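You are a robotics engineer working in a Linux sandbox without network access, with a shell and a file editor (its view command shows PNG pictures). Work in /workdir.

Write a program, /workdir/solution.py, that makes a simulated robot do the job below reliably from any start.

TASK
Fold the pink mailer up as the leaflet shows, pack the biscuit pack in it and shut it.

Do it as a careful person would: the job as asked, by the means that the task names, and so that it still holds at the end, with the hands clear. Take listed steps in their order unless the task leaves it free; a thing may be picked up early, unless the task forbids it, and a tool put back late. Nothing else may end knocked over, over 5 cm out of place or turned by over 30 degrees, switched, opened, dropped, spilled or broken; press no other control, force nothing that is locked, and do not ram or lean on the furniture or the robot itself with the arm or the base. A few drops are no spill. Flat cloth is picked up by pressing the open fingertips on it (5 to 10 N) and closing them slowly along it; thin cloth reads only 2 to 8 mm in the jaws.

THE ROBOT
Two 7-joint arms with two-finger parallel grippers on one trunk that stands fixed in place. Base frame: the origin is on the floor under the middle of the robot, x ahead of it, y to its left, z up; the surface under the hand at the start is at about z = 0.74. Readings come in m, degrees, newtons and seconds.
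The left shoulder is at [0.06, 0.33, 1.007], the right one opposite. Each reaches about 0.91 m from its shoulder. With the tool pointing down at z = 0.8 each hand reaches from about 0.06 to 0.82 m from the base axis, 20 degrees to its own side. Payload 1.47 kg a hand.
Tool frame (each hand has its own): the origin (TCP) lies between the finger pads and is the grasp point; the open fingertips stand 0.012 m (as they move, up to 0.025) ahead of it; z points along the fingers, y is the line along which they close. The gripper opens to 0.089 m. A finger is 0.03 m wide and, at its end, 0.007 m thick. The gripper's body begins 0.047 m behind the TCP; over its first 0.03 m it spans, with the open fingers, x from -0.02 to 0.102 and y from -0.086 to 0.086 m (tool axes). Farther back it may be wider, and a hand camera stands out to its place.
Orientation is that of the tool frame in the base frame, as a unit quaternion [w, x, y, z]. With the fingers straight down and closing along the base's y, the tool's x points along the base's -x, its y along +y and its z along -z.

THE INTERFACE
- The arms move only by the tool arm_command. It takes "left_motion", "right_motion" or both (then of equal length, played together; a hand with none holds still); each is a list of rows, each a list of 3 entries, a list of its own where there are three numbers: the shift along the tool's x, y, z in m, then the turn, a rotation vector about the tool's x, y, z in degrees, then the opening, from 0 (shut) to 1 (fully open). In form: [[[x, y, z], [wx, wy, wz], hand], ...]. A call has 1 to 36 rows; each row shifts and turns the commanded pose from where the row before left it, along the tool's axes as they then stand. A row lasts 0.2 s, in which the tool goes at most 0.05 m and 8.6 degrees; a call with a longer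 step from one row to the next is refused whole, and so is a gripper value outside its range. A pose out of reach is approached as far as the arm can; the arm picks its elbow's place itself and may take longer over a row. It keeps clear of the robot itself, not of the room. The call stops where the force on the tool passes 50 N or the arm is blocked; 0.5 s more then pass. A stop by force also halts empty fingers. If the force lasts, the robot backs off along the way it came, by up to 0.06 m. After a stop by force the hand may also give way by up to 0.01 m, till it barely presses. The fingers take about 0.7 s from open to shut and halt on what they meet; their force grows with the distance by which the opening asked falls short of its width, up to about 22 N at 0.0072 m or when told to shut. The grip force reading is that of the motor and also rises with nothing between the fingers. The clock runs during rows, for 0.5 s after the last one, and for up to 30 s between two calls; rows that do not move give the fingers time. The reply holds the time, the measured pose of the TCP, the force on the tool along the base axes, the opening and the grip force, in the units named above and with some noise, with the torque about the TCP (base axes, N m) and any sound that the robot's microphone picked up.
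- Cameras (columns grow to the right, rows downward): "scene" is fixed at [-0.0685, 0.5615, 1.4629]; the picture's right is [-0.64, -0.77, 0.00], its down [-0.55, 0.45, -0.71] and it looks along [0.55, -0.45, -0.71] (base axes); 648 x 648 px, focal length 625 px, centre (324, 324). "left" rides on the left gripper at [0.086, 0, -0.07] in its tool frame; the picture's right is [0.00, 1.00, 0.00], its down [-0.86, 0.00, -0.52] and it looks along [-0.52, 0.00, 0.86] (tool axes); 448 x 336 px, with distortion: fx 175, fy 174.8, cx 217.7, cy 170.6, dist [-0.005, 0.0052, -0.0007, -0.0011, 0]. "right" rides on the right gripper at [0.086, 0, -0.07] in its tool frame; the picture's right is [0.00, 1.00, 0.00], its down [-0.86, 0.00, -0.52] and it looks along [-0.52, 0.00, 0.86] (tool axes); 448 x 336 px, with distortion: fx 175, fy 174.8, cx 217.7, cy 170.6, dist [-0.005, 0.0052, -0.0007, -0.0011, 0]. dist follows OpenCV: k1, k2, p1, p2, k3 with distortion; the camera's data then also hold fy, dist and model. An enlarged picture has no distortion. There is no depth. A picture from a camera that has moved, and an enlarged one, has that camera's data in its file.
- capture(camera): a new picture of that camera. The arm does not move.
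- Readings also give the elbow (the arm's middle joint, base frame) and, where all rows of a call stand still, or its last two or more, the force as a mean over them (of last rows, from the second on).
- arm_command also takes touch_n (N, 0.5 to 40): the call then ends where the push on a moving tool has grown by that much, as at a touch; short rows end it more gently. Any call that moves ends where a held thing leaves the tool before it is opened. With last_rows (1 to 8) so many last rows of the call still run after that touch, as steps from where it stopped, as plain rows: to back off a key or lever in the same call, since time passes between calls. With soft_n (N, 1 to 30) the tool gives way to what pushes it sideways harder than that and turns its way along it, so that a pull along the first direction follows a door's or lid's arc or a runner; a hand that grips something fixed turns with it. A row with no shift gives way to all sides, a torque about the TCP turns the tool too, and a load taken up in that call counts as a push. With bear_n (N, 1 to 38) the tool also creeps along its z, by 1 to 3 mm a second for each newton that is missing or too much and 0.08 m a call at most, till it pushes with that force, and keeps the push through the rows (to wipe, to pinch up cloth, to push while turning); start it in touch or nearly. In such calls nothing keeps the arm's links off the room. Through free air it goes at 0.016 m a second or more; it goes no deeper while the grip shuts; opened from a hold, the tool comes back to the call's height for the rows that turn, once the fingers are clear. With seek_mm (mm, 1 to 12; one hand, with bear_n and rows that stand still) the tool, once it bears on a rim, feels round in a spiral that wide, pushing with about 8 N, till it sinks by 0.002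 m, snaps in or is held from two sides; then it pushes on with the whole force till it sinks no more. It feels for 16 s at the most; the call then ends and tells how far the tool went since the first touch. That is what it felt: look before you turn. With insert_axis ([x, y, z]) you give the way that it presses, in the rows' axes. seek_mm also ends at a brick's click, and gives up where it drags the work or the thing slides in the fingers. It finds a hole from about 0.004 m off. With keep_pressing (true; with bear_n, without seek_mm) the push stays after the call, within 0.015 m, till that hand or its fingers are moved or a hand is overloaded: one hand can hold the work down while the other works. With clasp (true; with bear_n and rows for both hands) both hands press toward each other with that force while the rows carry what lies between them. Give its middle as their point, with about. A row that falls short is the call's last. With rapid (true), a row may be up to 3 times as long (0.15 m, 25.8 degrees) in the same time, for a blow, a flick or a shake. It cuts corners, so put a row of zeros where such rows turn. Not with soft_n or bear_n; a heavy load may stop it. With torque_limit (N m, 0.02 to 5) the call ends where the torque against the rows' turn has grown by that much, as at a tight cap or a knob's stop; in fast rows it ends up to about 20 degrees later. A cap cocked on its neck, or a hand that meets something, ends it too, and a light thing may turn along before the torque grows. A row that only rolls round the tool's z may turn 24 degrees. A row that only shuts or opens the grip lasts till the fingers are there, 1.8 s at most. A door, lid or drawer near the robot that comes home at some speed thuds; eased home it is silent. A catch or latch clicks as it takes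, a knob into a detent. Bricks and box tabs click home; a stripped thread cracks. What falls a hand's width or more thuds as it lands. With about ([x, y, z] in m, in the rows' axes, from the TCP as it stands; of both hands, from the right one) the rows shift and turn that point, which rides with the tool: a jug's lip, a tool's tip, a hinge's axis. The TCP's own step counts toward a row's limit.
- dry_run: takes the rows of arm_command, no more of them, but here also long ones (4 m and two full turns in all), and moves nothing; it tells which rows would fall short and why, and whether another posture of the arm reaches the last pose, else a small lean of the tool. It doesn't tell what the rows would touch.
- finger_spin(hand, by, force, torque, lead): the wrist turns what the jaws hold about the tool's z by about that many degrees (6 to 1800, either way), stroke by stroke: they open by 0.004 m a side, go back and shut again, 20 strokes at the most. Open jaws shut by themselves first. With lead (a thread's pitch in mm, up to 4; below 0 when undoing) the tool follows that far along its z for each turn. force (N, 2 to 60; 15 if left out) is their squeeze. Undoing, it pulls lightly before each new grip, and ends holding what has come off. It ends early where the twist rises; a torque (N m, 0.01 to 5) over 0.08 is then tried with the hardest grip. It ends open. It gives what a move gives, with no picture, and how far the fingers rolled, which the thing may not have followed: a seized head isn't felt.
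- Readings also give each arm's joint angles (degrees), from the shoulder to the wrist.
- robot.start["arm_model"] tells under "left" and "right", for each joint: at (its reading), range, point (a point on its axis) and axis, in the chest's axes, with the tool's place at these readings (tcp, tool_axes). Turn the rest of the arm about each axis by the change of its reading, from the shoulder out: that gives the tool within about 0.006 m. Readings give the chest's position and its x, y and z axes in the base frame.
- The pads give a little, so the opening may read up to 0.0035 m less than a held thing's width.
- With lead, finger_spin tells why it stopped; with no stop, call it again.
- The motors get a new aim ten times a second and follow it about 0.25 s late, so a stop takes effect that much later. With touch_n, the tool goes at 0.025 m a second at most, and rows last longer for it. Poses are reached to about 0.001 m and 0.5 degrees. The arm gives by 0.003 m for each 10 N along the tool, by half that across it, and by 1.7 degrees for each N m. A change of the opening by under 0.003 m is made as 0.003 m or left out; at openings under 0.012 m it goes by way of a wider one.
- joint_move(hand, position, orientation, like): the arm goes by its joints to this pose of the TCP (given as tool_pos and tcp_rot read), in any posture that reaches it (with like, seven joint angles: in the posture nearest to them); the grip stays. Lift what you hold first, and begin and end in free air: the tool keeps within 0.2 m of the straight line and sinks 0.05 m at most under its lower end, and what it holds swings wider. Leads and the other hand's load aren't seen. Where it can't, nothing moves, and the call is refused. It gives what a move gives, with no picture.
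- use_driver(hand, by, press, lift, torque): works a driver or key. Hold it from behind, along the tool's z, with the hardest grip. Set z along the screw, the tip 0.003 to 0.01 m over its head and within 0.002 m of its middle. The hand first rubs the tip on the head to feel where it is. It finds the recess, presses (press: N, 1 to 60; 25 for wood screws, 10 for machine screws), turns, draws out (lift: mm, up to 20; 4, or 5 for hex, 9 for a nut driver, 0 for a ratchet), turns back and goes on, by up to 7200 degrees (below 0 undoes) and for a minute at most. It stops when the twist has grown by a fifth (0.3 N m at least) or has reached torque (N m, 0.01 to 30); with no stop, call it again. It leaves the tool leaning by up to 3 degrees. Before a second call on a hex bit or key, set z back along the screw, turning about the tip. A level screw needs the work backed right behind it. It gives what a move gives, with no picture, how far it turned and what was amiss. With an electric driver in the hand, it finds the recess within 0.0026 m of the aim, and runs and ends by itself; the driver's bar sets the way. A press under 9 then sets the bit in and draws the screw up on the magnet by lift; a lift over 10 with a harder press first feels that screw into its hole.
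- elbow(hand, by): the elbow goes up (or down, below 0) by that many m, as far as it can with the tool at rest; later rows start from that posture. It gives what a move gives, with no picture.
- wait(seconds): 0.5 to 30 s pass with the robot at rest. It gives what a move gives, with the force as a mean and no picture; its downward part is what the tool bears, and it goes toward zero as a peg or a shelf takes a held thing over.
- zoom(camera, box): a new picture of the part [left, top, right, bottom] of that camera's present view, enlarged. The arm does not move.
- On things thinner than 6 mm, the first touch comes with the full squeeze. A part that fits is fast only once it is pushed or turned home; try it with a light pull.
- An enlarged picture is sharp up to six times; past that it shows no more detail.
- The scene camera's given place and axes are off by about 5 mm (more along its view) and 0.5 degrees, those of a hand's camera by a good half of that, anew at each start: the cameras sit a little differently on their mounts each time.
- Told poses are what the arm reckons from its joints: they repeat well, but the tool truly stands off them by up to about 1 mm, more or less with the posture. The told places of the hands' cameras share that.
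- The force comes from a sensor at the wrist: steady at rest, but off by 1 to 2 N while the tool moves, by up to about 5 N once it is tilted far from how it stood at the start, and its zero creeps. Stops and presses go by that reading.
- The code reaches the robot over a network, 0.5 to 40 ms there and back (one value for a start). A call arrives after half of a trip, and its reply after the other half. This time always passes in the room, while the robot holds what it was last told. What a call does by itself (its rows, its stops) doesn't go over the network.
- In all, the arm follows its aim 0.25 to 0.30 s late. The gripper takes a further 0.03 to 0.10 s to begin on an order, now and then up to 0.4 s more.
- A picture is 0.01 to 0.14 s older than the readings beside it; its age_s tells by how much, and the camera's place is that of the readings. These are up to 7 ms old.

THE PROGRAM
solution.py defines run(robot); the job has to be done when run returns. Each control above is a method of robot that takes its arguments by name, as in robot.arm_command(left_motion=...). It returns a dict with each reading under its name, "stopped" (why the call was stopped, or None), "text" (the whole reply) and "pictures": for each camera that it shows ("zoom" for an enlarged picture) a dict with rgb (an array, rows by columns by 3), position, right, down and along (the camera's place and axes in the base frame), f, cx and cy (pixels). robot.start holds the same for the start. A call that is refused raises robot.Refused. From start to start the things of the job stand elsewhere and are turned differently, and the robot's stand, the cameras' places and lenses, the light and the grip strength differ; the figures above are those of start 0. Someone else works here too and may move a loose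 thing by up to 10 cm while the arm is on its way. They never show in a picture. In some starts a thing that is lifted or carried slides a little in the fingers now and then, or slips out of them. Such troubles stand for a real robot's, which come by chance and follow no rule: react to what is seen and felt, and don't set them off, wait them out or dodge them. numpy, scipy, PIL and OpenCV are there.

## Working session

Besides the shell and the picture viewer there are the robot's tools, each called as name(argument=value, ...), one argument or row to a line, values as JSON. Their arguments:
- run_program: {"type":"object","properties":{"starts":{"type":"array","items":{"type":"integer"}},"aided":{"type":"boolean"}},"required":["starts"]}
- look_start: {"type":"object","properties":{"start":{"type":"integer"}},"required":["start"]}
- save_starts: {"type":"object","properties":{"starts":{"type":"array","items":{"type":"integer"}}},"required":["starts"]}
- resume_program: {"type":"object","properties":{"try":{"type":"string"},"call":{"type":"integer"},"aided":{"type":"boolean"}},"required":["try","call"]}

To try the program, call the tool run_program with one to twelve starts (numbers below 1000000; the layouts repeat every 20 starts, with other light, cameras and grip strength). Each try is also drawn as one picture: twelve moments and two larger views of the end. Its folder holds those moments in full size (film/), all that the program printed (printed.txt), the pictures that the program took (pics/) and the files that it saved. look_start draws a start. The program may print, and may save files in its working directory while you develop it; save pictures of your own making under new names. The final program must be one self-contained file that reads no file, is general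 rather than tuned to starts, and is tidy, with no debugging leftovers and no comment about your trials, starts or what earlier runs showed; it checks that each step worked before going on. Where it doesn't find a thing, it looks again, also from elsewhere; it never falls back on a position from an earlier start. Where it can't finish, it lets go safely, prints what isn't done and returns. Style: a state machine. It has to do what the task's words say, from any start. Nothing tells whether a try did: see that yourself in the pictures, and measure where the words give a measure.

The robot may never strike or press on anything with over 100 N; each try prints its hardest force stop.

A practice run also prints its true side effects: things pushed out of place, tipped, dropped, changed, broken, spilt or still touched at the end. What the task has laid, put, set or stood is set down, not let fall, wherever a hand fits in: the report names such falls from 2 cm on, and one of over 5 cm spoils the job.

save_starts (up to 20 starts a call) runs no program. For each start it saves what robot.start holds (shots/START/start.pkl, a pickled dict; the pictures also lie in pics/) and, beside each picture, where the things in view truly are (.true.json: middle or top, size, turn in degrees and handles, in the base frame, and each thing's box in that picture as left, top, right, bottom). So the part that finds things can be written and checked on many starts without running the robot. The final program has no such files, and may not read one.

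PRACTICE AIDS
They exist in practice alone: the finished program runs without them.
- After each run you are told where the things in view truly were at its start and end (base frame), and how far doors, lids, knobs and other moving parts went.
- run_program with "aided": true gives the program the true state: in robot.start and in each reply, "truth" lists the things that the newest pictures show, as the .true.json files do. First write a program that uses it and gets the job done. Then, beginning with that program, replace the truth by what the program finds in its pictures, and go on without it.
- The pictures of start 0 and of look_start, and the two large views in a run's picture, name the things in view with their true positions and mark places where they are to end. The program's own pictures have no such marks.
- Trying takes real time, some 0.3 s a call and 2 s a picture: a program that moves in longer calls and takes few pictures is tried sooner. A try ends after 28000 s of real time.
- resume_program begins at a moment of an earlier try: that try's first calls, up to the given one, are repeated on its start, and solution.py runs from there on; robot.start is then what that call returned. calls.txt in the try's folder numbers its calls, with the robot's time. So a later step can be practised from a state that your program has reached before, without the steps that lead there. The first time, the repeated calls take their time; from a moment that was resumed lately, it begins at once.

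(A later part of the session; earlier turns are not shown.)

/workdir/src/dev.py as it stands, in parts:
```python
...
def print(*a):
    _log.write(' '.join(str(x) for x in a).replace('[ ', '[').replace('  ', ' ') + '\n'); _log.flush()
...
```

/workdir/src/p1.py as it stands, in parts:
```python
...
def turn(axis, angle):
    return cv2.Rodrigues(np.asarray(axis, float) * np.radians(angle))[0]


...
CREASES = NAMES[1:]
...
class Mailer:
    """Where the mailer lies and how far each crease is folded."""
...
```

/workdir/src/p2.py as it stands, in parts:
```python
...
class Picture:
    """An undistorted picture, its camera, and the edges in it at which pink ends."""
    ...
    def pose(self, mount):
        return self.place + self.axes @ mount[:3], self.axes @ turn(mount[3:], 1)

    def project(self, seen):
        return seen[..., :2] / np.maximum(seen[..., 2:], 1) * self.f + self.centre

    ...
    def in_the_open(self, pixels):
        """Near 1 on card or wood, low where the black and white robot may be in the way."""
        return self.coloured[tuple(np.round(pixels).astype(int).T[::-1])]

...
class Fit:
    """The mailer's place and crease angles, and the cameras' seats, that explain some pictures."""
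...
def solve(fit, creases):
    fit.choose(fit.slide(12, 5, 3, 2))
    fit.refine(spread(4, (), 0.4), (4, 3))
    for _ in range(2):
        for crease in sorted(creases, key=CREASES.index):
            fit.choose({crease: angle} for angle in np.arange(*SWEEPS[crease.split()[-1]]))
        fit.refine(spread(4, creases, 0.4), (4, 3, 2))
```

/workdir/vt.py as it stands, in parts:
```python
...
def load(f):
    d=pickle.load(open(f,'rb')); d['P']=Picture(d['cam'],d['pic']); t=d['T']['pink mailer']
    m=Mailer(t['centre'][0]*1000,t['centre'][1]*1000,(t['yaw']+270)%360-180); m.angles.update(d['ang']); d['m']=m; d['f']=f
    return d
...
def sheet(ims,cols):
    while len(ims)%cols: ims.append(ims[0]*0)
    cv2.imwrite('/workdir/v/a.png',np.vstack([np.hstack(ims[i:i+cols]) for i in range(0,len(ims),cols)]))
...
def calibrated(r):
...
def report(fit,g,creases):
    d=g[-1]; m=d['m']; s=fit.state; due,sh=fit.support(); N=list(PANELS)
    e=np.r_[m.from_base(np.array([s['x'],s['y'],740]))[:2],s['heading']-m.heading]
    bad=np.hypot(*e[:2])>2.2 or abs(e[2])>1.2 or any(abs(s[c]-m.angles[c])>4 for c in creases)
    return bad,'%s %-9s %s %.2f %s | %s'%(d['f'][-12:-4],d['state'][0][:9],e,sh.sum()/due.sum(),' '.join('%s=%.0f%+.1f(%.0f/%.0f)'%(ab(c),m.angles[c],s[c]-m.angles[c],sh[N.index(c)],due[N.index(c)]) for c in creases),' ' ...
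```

```bash
cd /workdir && export OMP_NUM_THREADS=1 && sed -i 's/return self.coloured\[tuple(np.round(pixels).astype(int).T\[::-1\])\]/return self.coloured[tuple(np.clip(pixels + 0.5, 0, self.size - 1).astype(int).T[::-1])]/' src/p2.py && cat > /tmp/b.py <<'E'
exec(open('/workdir/vt.py').read())
# stale beliefs: picture i with the angles of neighbouring looks
for r in sys.argv[1:]:
  mounts,G=calibrated(r); n=0;nb=0
  for i,g in enumerate(G):
    for j in (i-2,i-1,i+1,i+2):
      if not 0<=j<len(G): continue
      cr=G[max(i,j)][0]['tag'][1]
      true=g[-1]['m']; other=G[j][-1]['m']
      ch=[c for c in CREASES if abs(true.angles[c]-other.angles[c])>12]
      if not ch or not set(ch)&set(cr) or (abs(i-j)==2 and len(g)==len(G[(i+j)//2]) and g[0]['cam']==G[(i+j)//2][0]['cam']): continue
      if any(true.angles[c]>70 for c in cr if 'top' in c): continue
      m=Mailer(*true.origin[:2]+[3,-2],true.heading+1.5); m.angles.update(true.angles); m.angles.update({c:other.angles[c] for c in cr})
      fit=Fit([d['P'] for d in g],m,mounts); solve(fit,cr); bad,o=report(fit,g,cr); n+=1
      if bad: nb+=1; print(j-i,o)
  print(r,nb,n)
E
python /tmp/b.py runs/051_start{26,33,39} > /tmp/o1 & python /tmp/b.py runs/051_start{44,52,67} > /tmp/o2; wait; cat /tmp/o1 /tmp/o2
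```

```text
1 t26/v133 fold_ear  [0.2 0.1 0. ] 0.73 F=90+1.5(284/350) L=1+0.2(17/22) LFE=-13+4.7(21/97) | 
-1 t26/v140 fold_ear  [0.1 0.2 0. ] 0.76 F=90+1.7(293/357) L=1+0.1(17/22) LFE=92+4.3(63/85) | 
-1 t26/v178 raise_sid [ 0.  -1.  -0.2] 0.75 RO=42+1.3(66/79) RT=25-10.1(0/6) RI=3+8.8(153/153) | 
1 t26/v178 raise_sid [ 0.2 -1.1 -0.1] 0.71 L=1-0.3(22/38) RO=42-36.4(27/82) RT=25+51.1(28/49) RI=3+101.0(43/68) | 
-1 t26/v207 raise_sid [-0.2 -0.4  0.1] 0.81 LO=43+5.2(37/57) LT=25-15.3(2/5) LI=3+7.1(110/130) | 
1 t26/v207 raise_sid [ 0.  -0.4  0. ] 0.81 L=1-0.2(6/28) LO=43-9.8(28/39) LT=25+63.5(74/85) LI=3+79.6(12/29) | 
runs/051_start26 6 38
-1 t33/v137 raise_sid [-0.4  0.5  0.6] 0.74 RO=45+1.1(63/76) RT=23-10.0(0/6) RI=2+9.1(154/154) | 
1 t33/v137 raise_sid [-0.2  0.5  0.6] 0.71 L=1-0.5(9/36) RO=45-26.4(25/54) RT=23+73.8(80/95) RI=2+70.2(5/42) | 
-1 t33/v164 raise_sid [ 0.7 -0.1  0.7] 0.81 LO=45+3.9(39/51) LT=22-11.6(2/2) LI=3+5.4(112/128) | 
1 t33/v164 raise_sid [ 0.8 -0.   0.6] 0.80 L=1-0.3(13/27) LO=45-9.8(27/37) LT=22+58.6(74/88) LI=3+87.9(11/28) | 
-2 t33/v219 pack      [3.1 0.9 0.8] 0.90 L=-25-0.4(11/22) T=55+1.5(167/173) | 
-1 t33/v243 shut      [-0.9  1.   0.7] 0.93 L=91+1.4(524/524) T=88-5.1(89/95) | 
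-2 t33/v245 shut      [0.  0.6 0.7] 0.92 L=91+1.6(996/996) T=88-5.5(157/171) | 
runs/051_start33 7 38
-1 t39/v134 raise_sid [ 0.3 -0.4 -0.2] 0.75 RO=45+0.7(63/76) RT=23-10.4(0/6) RI=2+10.0(151/155) | 
1 t39/v134 raise_sid [ 0.4 -0.5 -0.1] 0.71 L=1-0.5(22/35) RO=45-26.4(30/54) RT=23+68.6(80/95) RI=2+76.9(5/42) | 
2 t39/v145 roll_side [ 0.4  0.1 -0.3] 0.71 LO=0-1.7(27/58) LT=-0+4.6(12/12) LI=-0+0.1(55/175) | 
-1 t39/v163 raise_sid [-0.1 -0.1 -0.2] 0.85 LO=45+2.4(46/53) LT=23-10.9(2/2) LI=2+7.6(117/128) | 
1 t39/v163 raise_sid [ 0.1 -0.2 -0.3] 0.83 L=1-0.0(6/28) LO=45-8.8(27/37) LT=23+50.2(81/89) LI=2+100.8(7/26) | 
-1 t39/v241 shut      [ 0.6  0.3 -0.1] 0.94 L=91+1.3(530/530) T=88-5.2(91/98) | 
runs/051_start39 6 38
1 t44/v089 fold_ear  [-0.4  0.8  0.1] 0.69 F=90+1.1(260/336) L=1+0.2(17/21) LFE=-11+4.9(19/100) | 
-1 t44/v135 raise_sid [ 0.3 -1.  -0.3] 0.74 RO=45+0.8(62/75) RT=22-9.8(0/6) RI=2+9.4(149/149) | 
1 t44/v135 raise_sid [ 0.5 -1.  -0.2] 0.71 L=1-0.5(9/36) RO=45-27.0(19/53) RT=22+74.6(78/92) RI=2+68.8(5/42) | 
-1 t44/v163 raise_sid [-0.4 -0.4  0. ] 0.77 LO=46+5.3(28/47) LT=23-15.4(2/2) LI=1+6.7(105/128) | 
1 t44/v163 raise_sid [-0.2 -0.4 -0.1] 0.77 L=1+0.2(16/28) LO=46-7.9(25/43) LT=23+67.7(73/88) LI=1+84.4(14/25) | 
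-1 t44/v261 shut      [ 0.5  0.3 -0.2] 0.94 L=92+1.1(519/519) T=88+26.0(0/0) | 
-2 t44/v263 shut      [ 0.3 -0.1 -0.2] 0.95 L=92+1.5(986/986) T=88+14.0(0/0) | 
runs/051_start44 7 42
-2 t52/v071 fold_back [2.  1.2 0.7] 0.82 F=86+1.0(79/93) B=90+0.5(12/12) L=-0-0.4(17/27) | 
-1 t52/v071 fold_back [2.  1.3 0.7] 0.82 F=86+0.9(81/95) B=90+0.5(12/12) L=-0-0.4(17/27) | 
1 t52/v080 fold_ear  [1.4 1.8 0.8] 0.76 B=88-0.1(5/19) L=-0-0.2(12/26) LBE=-21-0.4(73/73) | 
1 t52/v088 fold_ear  [1.  1.4 0.8] 0.73 F=90+1.4(273/341) L=-0+0.1(17/21) LFE=-12+5.0(22/97) | 
-1 t52/v134 raise_sid [-1.1 -0.4  0.5] 0.73 RO=44+1.1(65/79) RT=24-9.0(0/6) RI=3+7.9(152/155) | 
1 t52/v134 raise_sid [-1.  -0.5  0.6] 0.70 L=1-0.1(13/38) RO=44-26.0(25/54) RT=24+66.6(81/96) RI=3+78.4(5/42) | 
-1 t52/v164 raise_sid [1.4 0.4 0.7] 0.80 LO=43+5.4(33/50) LT=24-13.7(2/4) LI=3+5.0(103/127) | 
1 t52/v164 raise_sid [1.6 0.4 0.6] 0.79 L=1-0.2(6/27) LO=43-8.5(27/37) LT=24+61.2(79/84) LI=3+88.4(11/26) | 
-2 t52/v219 pack      [2.6 0.8 0.6] 0.87 L=-25-0.8(11/22) T=55+1.8(168/174) | 
runs/051_start52 9 38
-2 t67/v070 fold_back [-1.2  2.2 -0.7] 0.74 F=85+0.6(84/98) B=89+0.7(12/12) L=1-0.3(9/25) | 
-1 t67/v070 fold_back [-1.2  2.1 -0.7] 0.74 F=85+0.6(84/98) B=89+0.7(12/12) L=1-0.3(9/25) | 
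-1 t67/v094 fold_ear  [-1.1  0.6 -0.6] 0.75 F=90+1.4(281/350) L=1+0.3(17/21) LFE=93+4.2(61/82) | 
-1 t67/v133 raise_sid [ 1.4 -1.1 -0.9] 0.71 RO=45+1.5(62/75) RT=22-10.8(0/6) RI=2+9.3(150/154) | 
1 t67/v133 raise_sid [ 1.5 -1.4 -0.8] 0.67 L=1-0.3(16/36) RO=45-38.6(26/88) RT=22+56.1(19/48) RI=2+105.1(42/59) | 
-1 t67/v162 raise_sid [-0.7  1.2 -0.5] 0.77 LO=45+5.8(31/47) LT=22-14.8(2/4) LI=2+5.5(102/127) | 
1 t67/v162 raise_sid [-0.5  1.3 -0.6] 0.77 L=1-0.0(6/27) LO=45-9.2(26/44) LT=22+71.4(72/87) LI=2+79.3(11/26) | 
1 t67/v198 fold_tuck [ 1.3 -0.3 -0.8] 0.49 L=1-19.1(0/26) T=1+46.3(170/272) | 
-2 t67/v217 pack      [-2.2  0.8 -0.5] 0.85 L=-25+0.1(11/22) T=55+1.6(161/174) | 
-1 t67/v241 shut      [ 1.3  0.3 -0.7] 0.94 L=91+1.9(517/523) T=88-5.9(89/94) | 
runs/051_start67 10 38
```

```bash
cd /workdir && export OMP_NUM_THREADS=1 && cat > /tmp/a.py <<'E'
exec(open('/workdir/vt.py').read())
import json
ims=[]
def rect(p,mount,c,yaw,z):
    U,V=np.meshgrid(np.arange(-90,90,.6),np.arange(-45,45,.6)); pts=np.dstack([U,V,0*U])@turn(Z,yaw).T+[c[0]*1000,c[1]*1000,c[2]*1000+z]
    place,axes=p.pose(mount); px=p.project((pts-place)@axes).astype(np.float32); im=cv2.remap(p.rgb,px,None,cv2.INTER_LINEAR)[:,:,::-1].astype(np.uint8).copy()
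    for u in range(-60,61,20): cv2.line(im,(int((u+90)/.6),0),(int((u+90)/.6),8),(255,0,0))
    cv2.rectangle(im,(int(25/.6),int(20/.6)),(int(155/.6),int(70/.6)),(255,0,0)); return im
for r in sorted(glob.glob('runs/051_*')):
    mounts,G=calibrated(r)
    D=[load(f) for f in sorted(glob.glob(r+'/v*.pkl'))[-16:]]; D=[d for d in D if d['state'][0]=='pack']
    for d in D:
        t=d['T']['biscuit pack']; ims.append(rect(d['P'],mounts[d['cam']],t['centre'],t['yaw'],5))
for s in range(18):
    st=pickle.load(open(f'shots/{s}/start.pkl','rb'))
    t=json.load(open(glob.glob(f'shots/{s}/pics/*scene*.true.json')[0])); t=t['things'] if isinstance(t,dict) else t
    if s==0: print([x['name'] for x in t if 'mailer' not in x['name']])
    t={x['name']:x for x in t}['biscuit pack']; ims.append(rect(Picture('right',st['pictures']['right']),np.zeros(6),t['centre'],t['yaw'],5))
sheet(ims,6)
E
python /tmp/a.py
```

```text
['biscuit pack']
```

View /workdir/v/a.png

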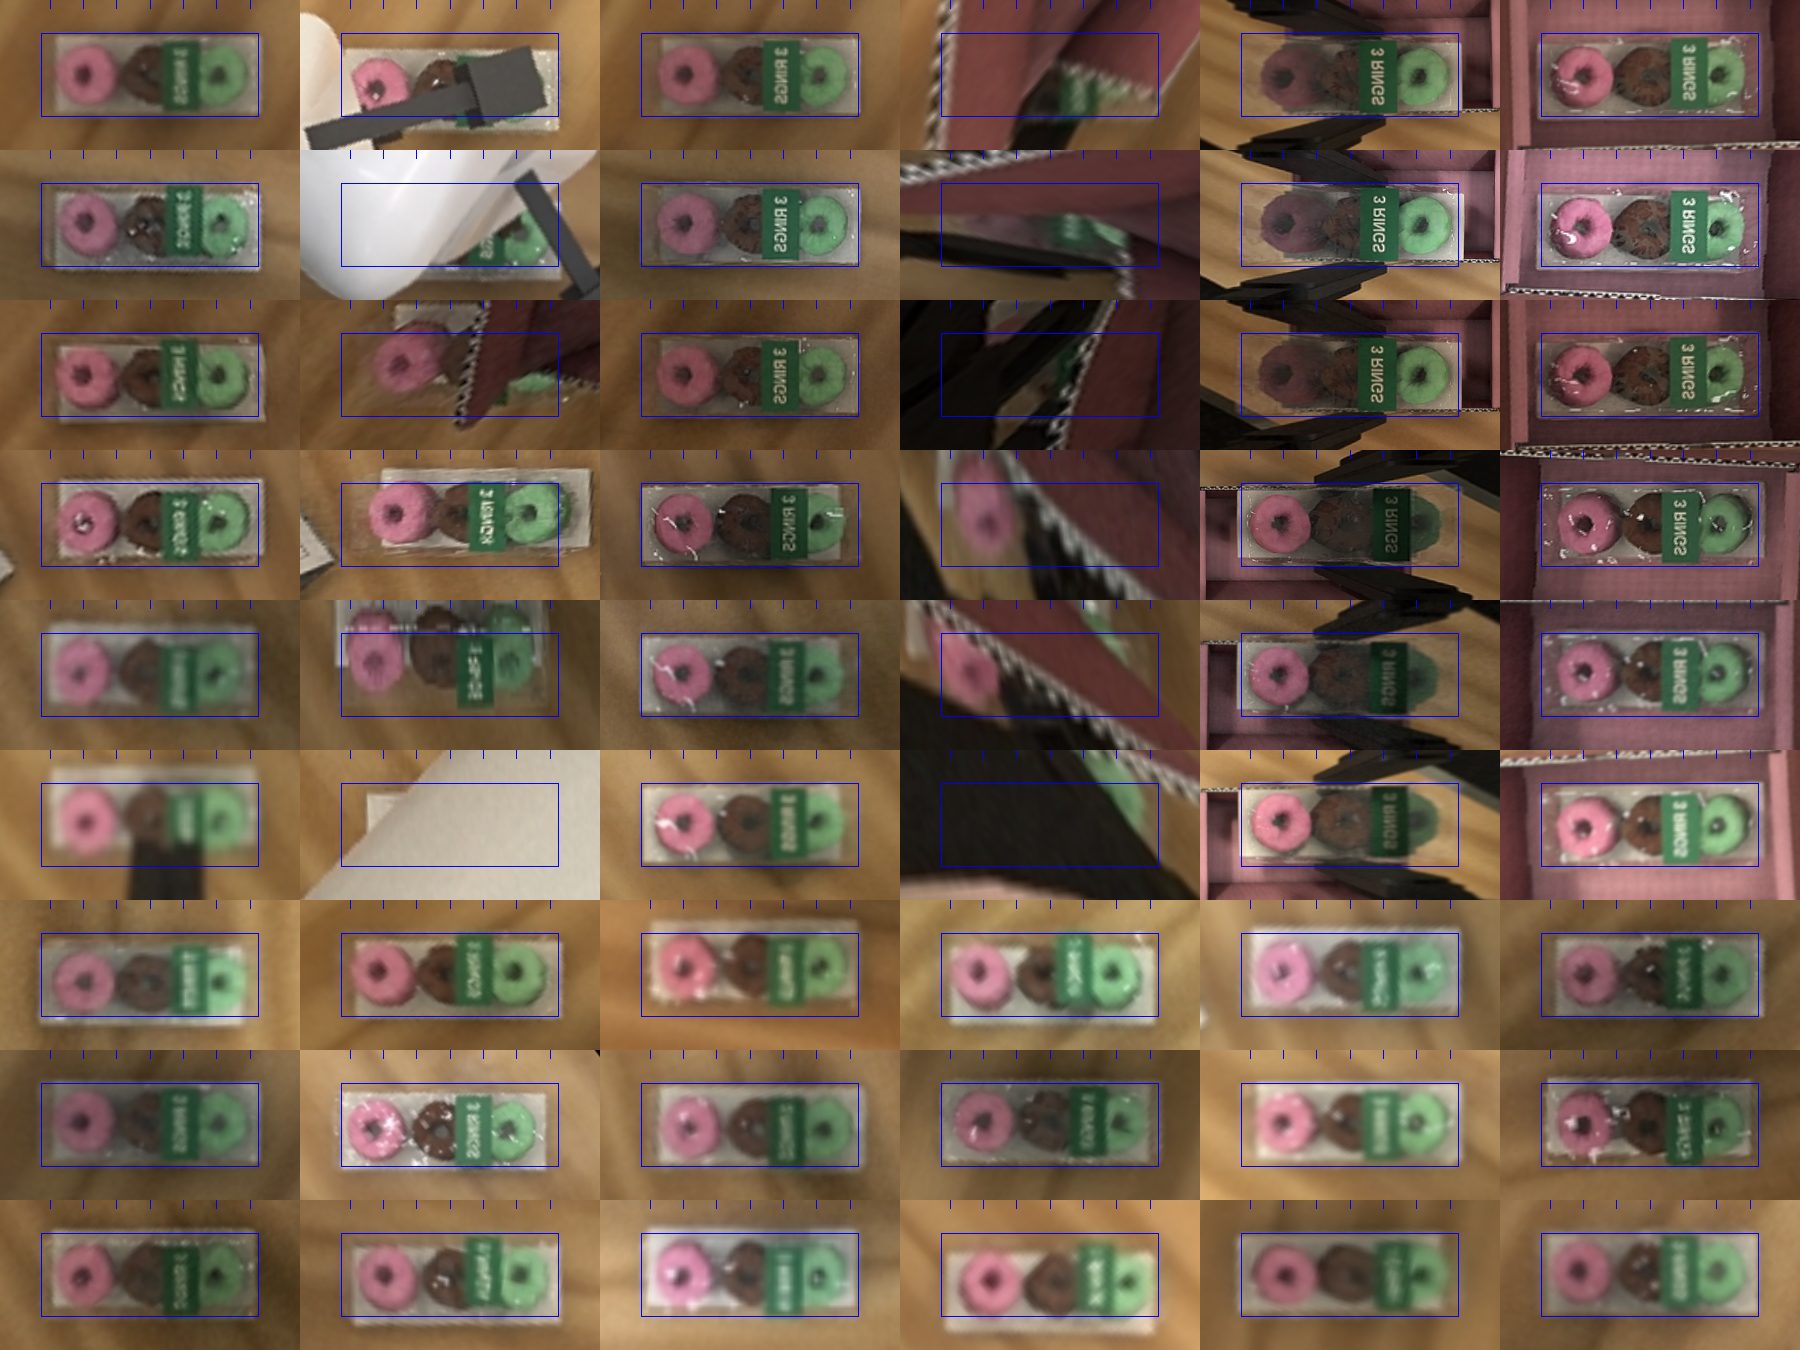

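```bash
cd /workdir && sed -n 8,100p runs/051_start26/log.txt | cut -c1-200; sed -n 26,75p runs/051_start26/calls.txt | cut -c1-220
```

```text
== crease_back call 12 t=20
 jm l [ 7  7  0 128 36 71 -49] [3 0 -3 0 0 0 0]
  15 l [-1.5 -3.7 26.1] w0.0
  16 l [-1.3 -0.2 26.6] w0.0
 jm r [73  2  0 130 -7 47 -12] [-6 0 6 0 0 0 0]
 look 20 301 161 -1 t0 
  22 r [0.2 0.5 2. ] w43.9
  24 r [-9.6 -0.7 2.2] w46.3
  25 r [-7.5 -2.3 6.7] w46.3
  26 r [-6.7 -1.1 2.9] w46.0
  30 l [-2.3 -5.8 35.2] w0.0
  31 l [-0.5 1.3 27.5] w0.0
  32 l [-0.5 1.3 27.4] w0.0
  33 l [-0.2 -0.6 26.9] w0.0
 look 35 300 161 -1 t0 B=19
== crease_front call 35 t=55
 jm r [73  2  0 130 -7 47 -12] [-5 0 5 0 0 0 0]
 look 38 300 161 -1 t0 
  40 r [-11.7 -0.2  0.9] w46.8
 STOP 41 stopped in row 3 (right hand): the held thing left the tool; the commanded pose is now the measured one
Setback in "crease front": a hand fell short of its place
 jm l [-22 -21  0 132  0 69 118] [-2 0 2 0 1 0 -1]
 jm r [ 28 -18  0 126  0  72 -102] [1 0 -1 0 0 0 0]
== crease_front call 50 t=81
 jm l [ 8 -3  0 140 37 69 -50] [0 0 0 0 0 0 0]
  53 l [-1.1 -5.6 34.1] w0.0
  54 l [-0.6 1.5 27.1] w0.0
  55 l [-0.1 -0.4 26.5] w0.0
 jm r [73  2  0 130 -7 47 -12] [-10  0 10  0 -1  0  0]
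 look 59 302 161 -1 t0 
  61 r [-11.7 -0.8  0.8] w47.3
  62 r [-13.9  0.5  0.9] w47.6
 STOP 63 stopped in row 4 (right hand): the held thing left the tool; the commanded pose is now the measured one
Setback in "crease front": a hand fell short of its place
 jm l [-22 -21  0 132  0 69 118] [-2 0 2 0 1 0 -1]
 jm r [ 28 -18  0 126  0  72 -102] [0 0 0 0 0 0 0]
== crease_front call 72 t=122
 jm l [ 8 -2  0 139 37 69 -50] [0 0 0 0 0 0 0]
  75 l [-0.7 -6. 34. ] w0.0
  76 l [-1.6 1.4 27.9] w0.0
  77 l [0.2 -0.7 26.7] w0.0
 jm r [73  2  0 130 -7 47 -12] [-10  0 10  0 -1  0  0]
 look 81 306 161 0 t0 
  83 r [-14.7  0.1  3.5] w48.1
  84 r [-13.4 -2.5  5. ] w47.6
  85 r [-8.4 -1.1 2.8] w46.3
  89 l [0.2 -6.8 37.4] w0.0
  90 l [-1.2 2.3 23.8] w0.0
  91 l [-0.2 -2.1 28.7] w0.0
  92 l [-0.8 0.1 29.2] w0.0
 look 94 307 161 1 t0 F=17
== fold_front call 94 t=159
 jm r [72  2  0 130 -6 47 -15] [-13  0 13  0  0  0  0]
  96 r [-1.1 0.4 1.9] w43.9
  97 r [-6. -5. 14.4] w46.0
 look 102 310 161 2 t0 F=87 LFE=-13 RFE=-13
== fold_back call 102 t=178
 jm r [ 14  10  -1 148 -102 -45  32] [1 0 -1 0 0 0 0]
  106 r [1.7 5.4 26.6] w0.0
  107 r [-0. -1. 29.2] w0.0
  109 l [1.7 -1.  0.3] w0.0 [-3 38 27 99 -17 54 122]
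  110 l [2.8 -1.7 1.4] w0.0 [-9 20 36 127  4 64 117]
  111 l [4.6 3.4 24.8] w0.0 [-8 18 36 130  4 60 117]
  113 l [-0. -0.3 -0.1] w0.0 [-5 42 30 93  0 89 118]
 jm l [-5 -41  0 150  0 71 127] [-2 0 2 0 1 0 -1]
 look 116 309 161 2 t0 B=89 LBE=-19 RBE=-19
== carry call 116 t=221
 jm l [-22 -21  0 132  0 69 118] [0 0 0 0 0 0 0]
  118 r [0.1 -0.1 -1.7] w0.0
 jm r [61 -23  0 146  5 50 -34] [-1 0 1 0 0 0 0]
 jm l [-2 -8  0 123  0 64 131] [-1 0 0 0 0 0 0]
 look 124 409 209 -27 t0 B=86 F=90
== fold_ear left back call 124 t=239
 look 125 409 209 -27 t0 
 jm l [-22 27  1 92 42 88 120] [0 0 0 0 0 0 0]
 jm l [-2 -8  0 123  0 64 131] [-3 0 3 0 0 0 0]
 look 132 409 209 -27 t0 B=80 LBE=93
== fold_ear left front call 132 t=254
 look 133 409 209 -27 t0 
 jm l [-22 -3  0 122 19 84 125] [9 0 -9 0 0 0 0]
 jm l [-2 -8  0 123  0 64 131] [1 0 -1 0 0 0 0]
 look 140 409 209 -27 t0 LFE=92
== fold_ear right back call 140 t=269
 jm r [54  2  0 112  0 65 -99] [0 0 0 0 0 0 0]
 jm l [-19 -9  0 132 14 73 38] [2 0 -2 0 0 0 0]
 look 147 409 209 -27 t0 
 jm r [ 45 -15  2 163  16 -16 -123] [-5  0  2  0 -10  0  8]
  149 r [-0.3 1.7 -0.4] w0.0
  150 r [-1.6 2.1 0.2] w0.0
  152 r [-0.5 2.1 -0.1] w0.0
 jm r [54  2  0 112  0 65 -99] [0 0 0 0 0 0 0]
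 look 154 410 209 -27 t0 B=78 RBE=94
== fold_ear right front call 154 t=302
26 44.0 s arm_command
27 45.1 s arm_command
28 46.9 s arm_command
29 48.7 s arm_command
30 50.5 s arm_command
31 51.9 s arm_command
32 53.3 s arm_command
33 54.7 s arm_command
34 54.7 s zoom
35 54.7 s zoom
36 55.7 s joint_move
37 55.7 s zoom
38 55.7 s zoom
39 57.5 s arm_command
40 59.5 s arm_command
41 60.9 s arm_command
42 64.7 s arm_command
43 65.9 s arm_command
44 67.3 s arm_command
45 69.1 s arm_command
46 71.3 s arm_command
47 75.3 s joint_move
48 76.9 s arm_command
49 79.6 s joint_move
50 80.8 s arm_command
51 85.0 s joint_move
52 87.0 s arm_command
53 88.8 s arm_command
54 90.2 s arm_command
55 91.5 s arm_command
56 94.4 s joint_move
57 95.6 s arm_command
58 95.6 s zoom
59 95.6 s zoom
60 97.4 s arm_command
61 99.4 s arm_command
62 100.6 s arm_command
63 102.2 s arm_command
64 105.8 s arm_command
65 107.0 s arm_command
66 108.3 s arm_command
67 110.1 s arm_command
68 112.3 s arm_command
69 116.4 s joint_move
70 118.0 s arm_command
71 120.6 s joint_move
72 121.8 s arm_command
73 126.1 s joint_move
74 128.1 s arm_command
75 129.9 s arm_command
```

```bash
cd /workdir && sed -n 8,50p runs/051_start33/log.txt | cut -c1-200; sed -n 135,160p runs/051_start44/log.txt
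```

```text
== crease_back call 12 t=25
 jm l [ 0 13  0 120 32 76 -53] [1 0 -1 0 0 0 0]
  15 l [-1.4 -3.6 29.1] w0.0
  16 l [0.7 -2. 23.7] w0.0
  17 l [-1.2 -0.2 27. ] w0.0
 jm r [72 12  0 116 -6 50 -11] [-2 0 2 0 0 0 0]
 look 21 332 212 -3 t0 
  23 r [-0.1 -0.9 2.5] w43.9
  25 r [-8.9 -1.  2.6] w45.6
  26 r [-6.8 -3.  5.2] w45.6
  27 r [-5.8 -1.5 2.2] w45.2
  31 l [-0.2 -6.4 35. ] w0.0
  32 l [-2.3 0.7 29. ] w0.0
  33 l [0.5 -0.9 24.8] w0.0
 look 35 332 212 -3 t0 B=19
== crease_front call 35 t=59
 jm r [72 12  0 116 -6 50 -11] [-4 0 4 0 -1 0 1]
 look 38 332 212 -3 t0 
  40 r [-10.6 -0.9  1.6] w45.9
  41 r [-12.6 -2.6  2.7] w46.2
  42 r [-12.  -4.  4.5] w46.2
  43 r [-8.4 -3.  2.8] w45.6
  47 l [1.9 -6.4 36.4] w0.0
  48 l [-0.4 1.6 25.9] w0.0
  49 l [-0.3 -0.3 28.6] w0.0
 look 51 332 212 -3 t0 F=19
== fold_front call 51 t=80
 jm r [72 12  0 116 -6 50 -11] [-3 0 4 0 -1 0 1]
  53 r [-0.5 -0.6 2.1] w44.5
  54 r [-5.1 -3.9 12.7] w45.6
 look 59 334 212 -2 t0 F=85 LFE=-10 RFE=-10
== fold_back call 59 t=100
 jm r [22 11 -1 145 -92 -40 34] [0 0 0 0 0 0 0]
  63 r [1.  1.8 24.9] w0.0
  64 r [0.8 1.4 27. ] w0.0
  65 r [0.9 -0.4 27.5] w0.0
  67 l [3.3 -0.1 1. ] w0.0
  68 l [2.6 -0.6 1.7] w0.0 [-6 19 27 125  1 67 109]
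  69 l [4.9 2.2 23.7] w0.0 [-6 17 27 129  2 62 108]
 jm l [-13 -30  0 143  0 67 115] [-1 0 1 0 1 0 -1]
 look 74 334 212 -2 t0 B=89 LBE=-19 RBE=-19
== carry call 74 t=144
 jm l [-22 -21  0 132  0 69 118] [0 0 0 0 0 0 0]
 jm r [54  3  0 112  0 66 -99] [-16  0 16  0 -1  0  1]
 look 225 411 208 -24 t0 
== shut call 225 t=457
 jm l [-3 -9  0 124  0 64 133] [-1 0 1 0 0 0 0]
 look 227 411 208 -24 t0 
 jm r [ 53  3  0 112  0  66 -103] [-15  0 15  0 -1  0  1]
 look 229 411 208 -24 t0 
 jm l [14 11 0 96 -2 83 80] [0 0 0 0 0 0 0]
  233 l [-0.3 0.3 3.3] w28.1
 jm r [22 12  0 113 37 69 28] [-2 0 2 0 0 0 0]
  237 r [2.8 0.1 -0.2] w0.0
  238 l [2.3 -0.8 9.3] w72.9
 jm r [ 53  3  0 112  0  66 -103] [-6 0 6 0 0 0 0]
 look 243 406 213 -25 t0 B=91 L=48
 look 245 406 213 -25 t0 
== shut call 245 t=491
 look 246 406 213 -25 t0 
 look 247 406 213 -25 t0 
 jm l [ 6 -34  0 153  5 50 68] [-1 0 1 0 0 0 -1]
 jm r [23 11  0 115 38 67 29] [2 0 -2 0 0 0 0]
  256 l [0.5 -0.1 5.7] w71.6
 jm r [ 54  3  0 112  0  66 -101] [-7 0 7 0 0 0 1]
 look 261 402 215 -25 t0 L=92 T=88
 look 263 402 215 -25 t0 
The mailer is folded, packed and shut.
 jm l [-22 -21  0 132  0 69 118] [1 0 -1 0 0 0 0]
```

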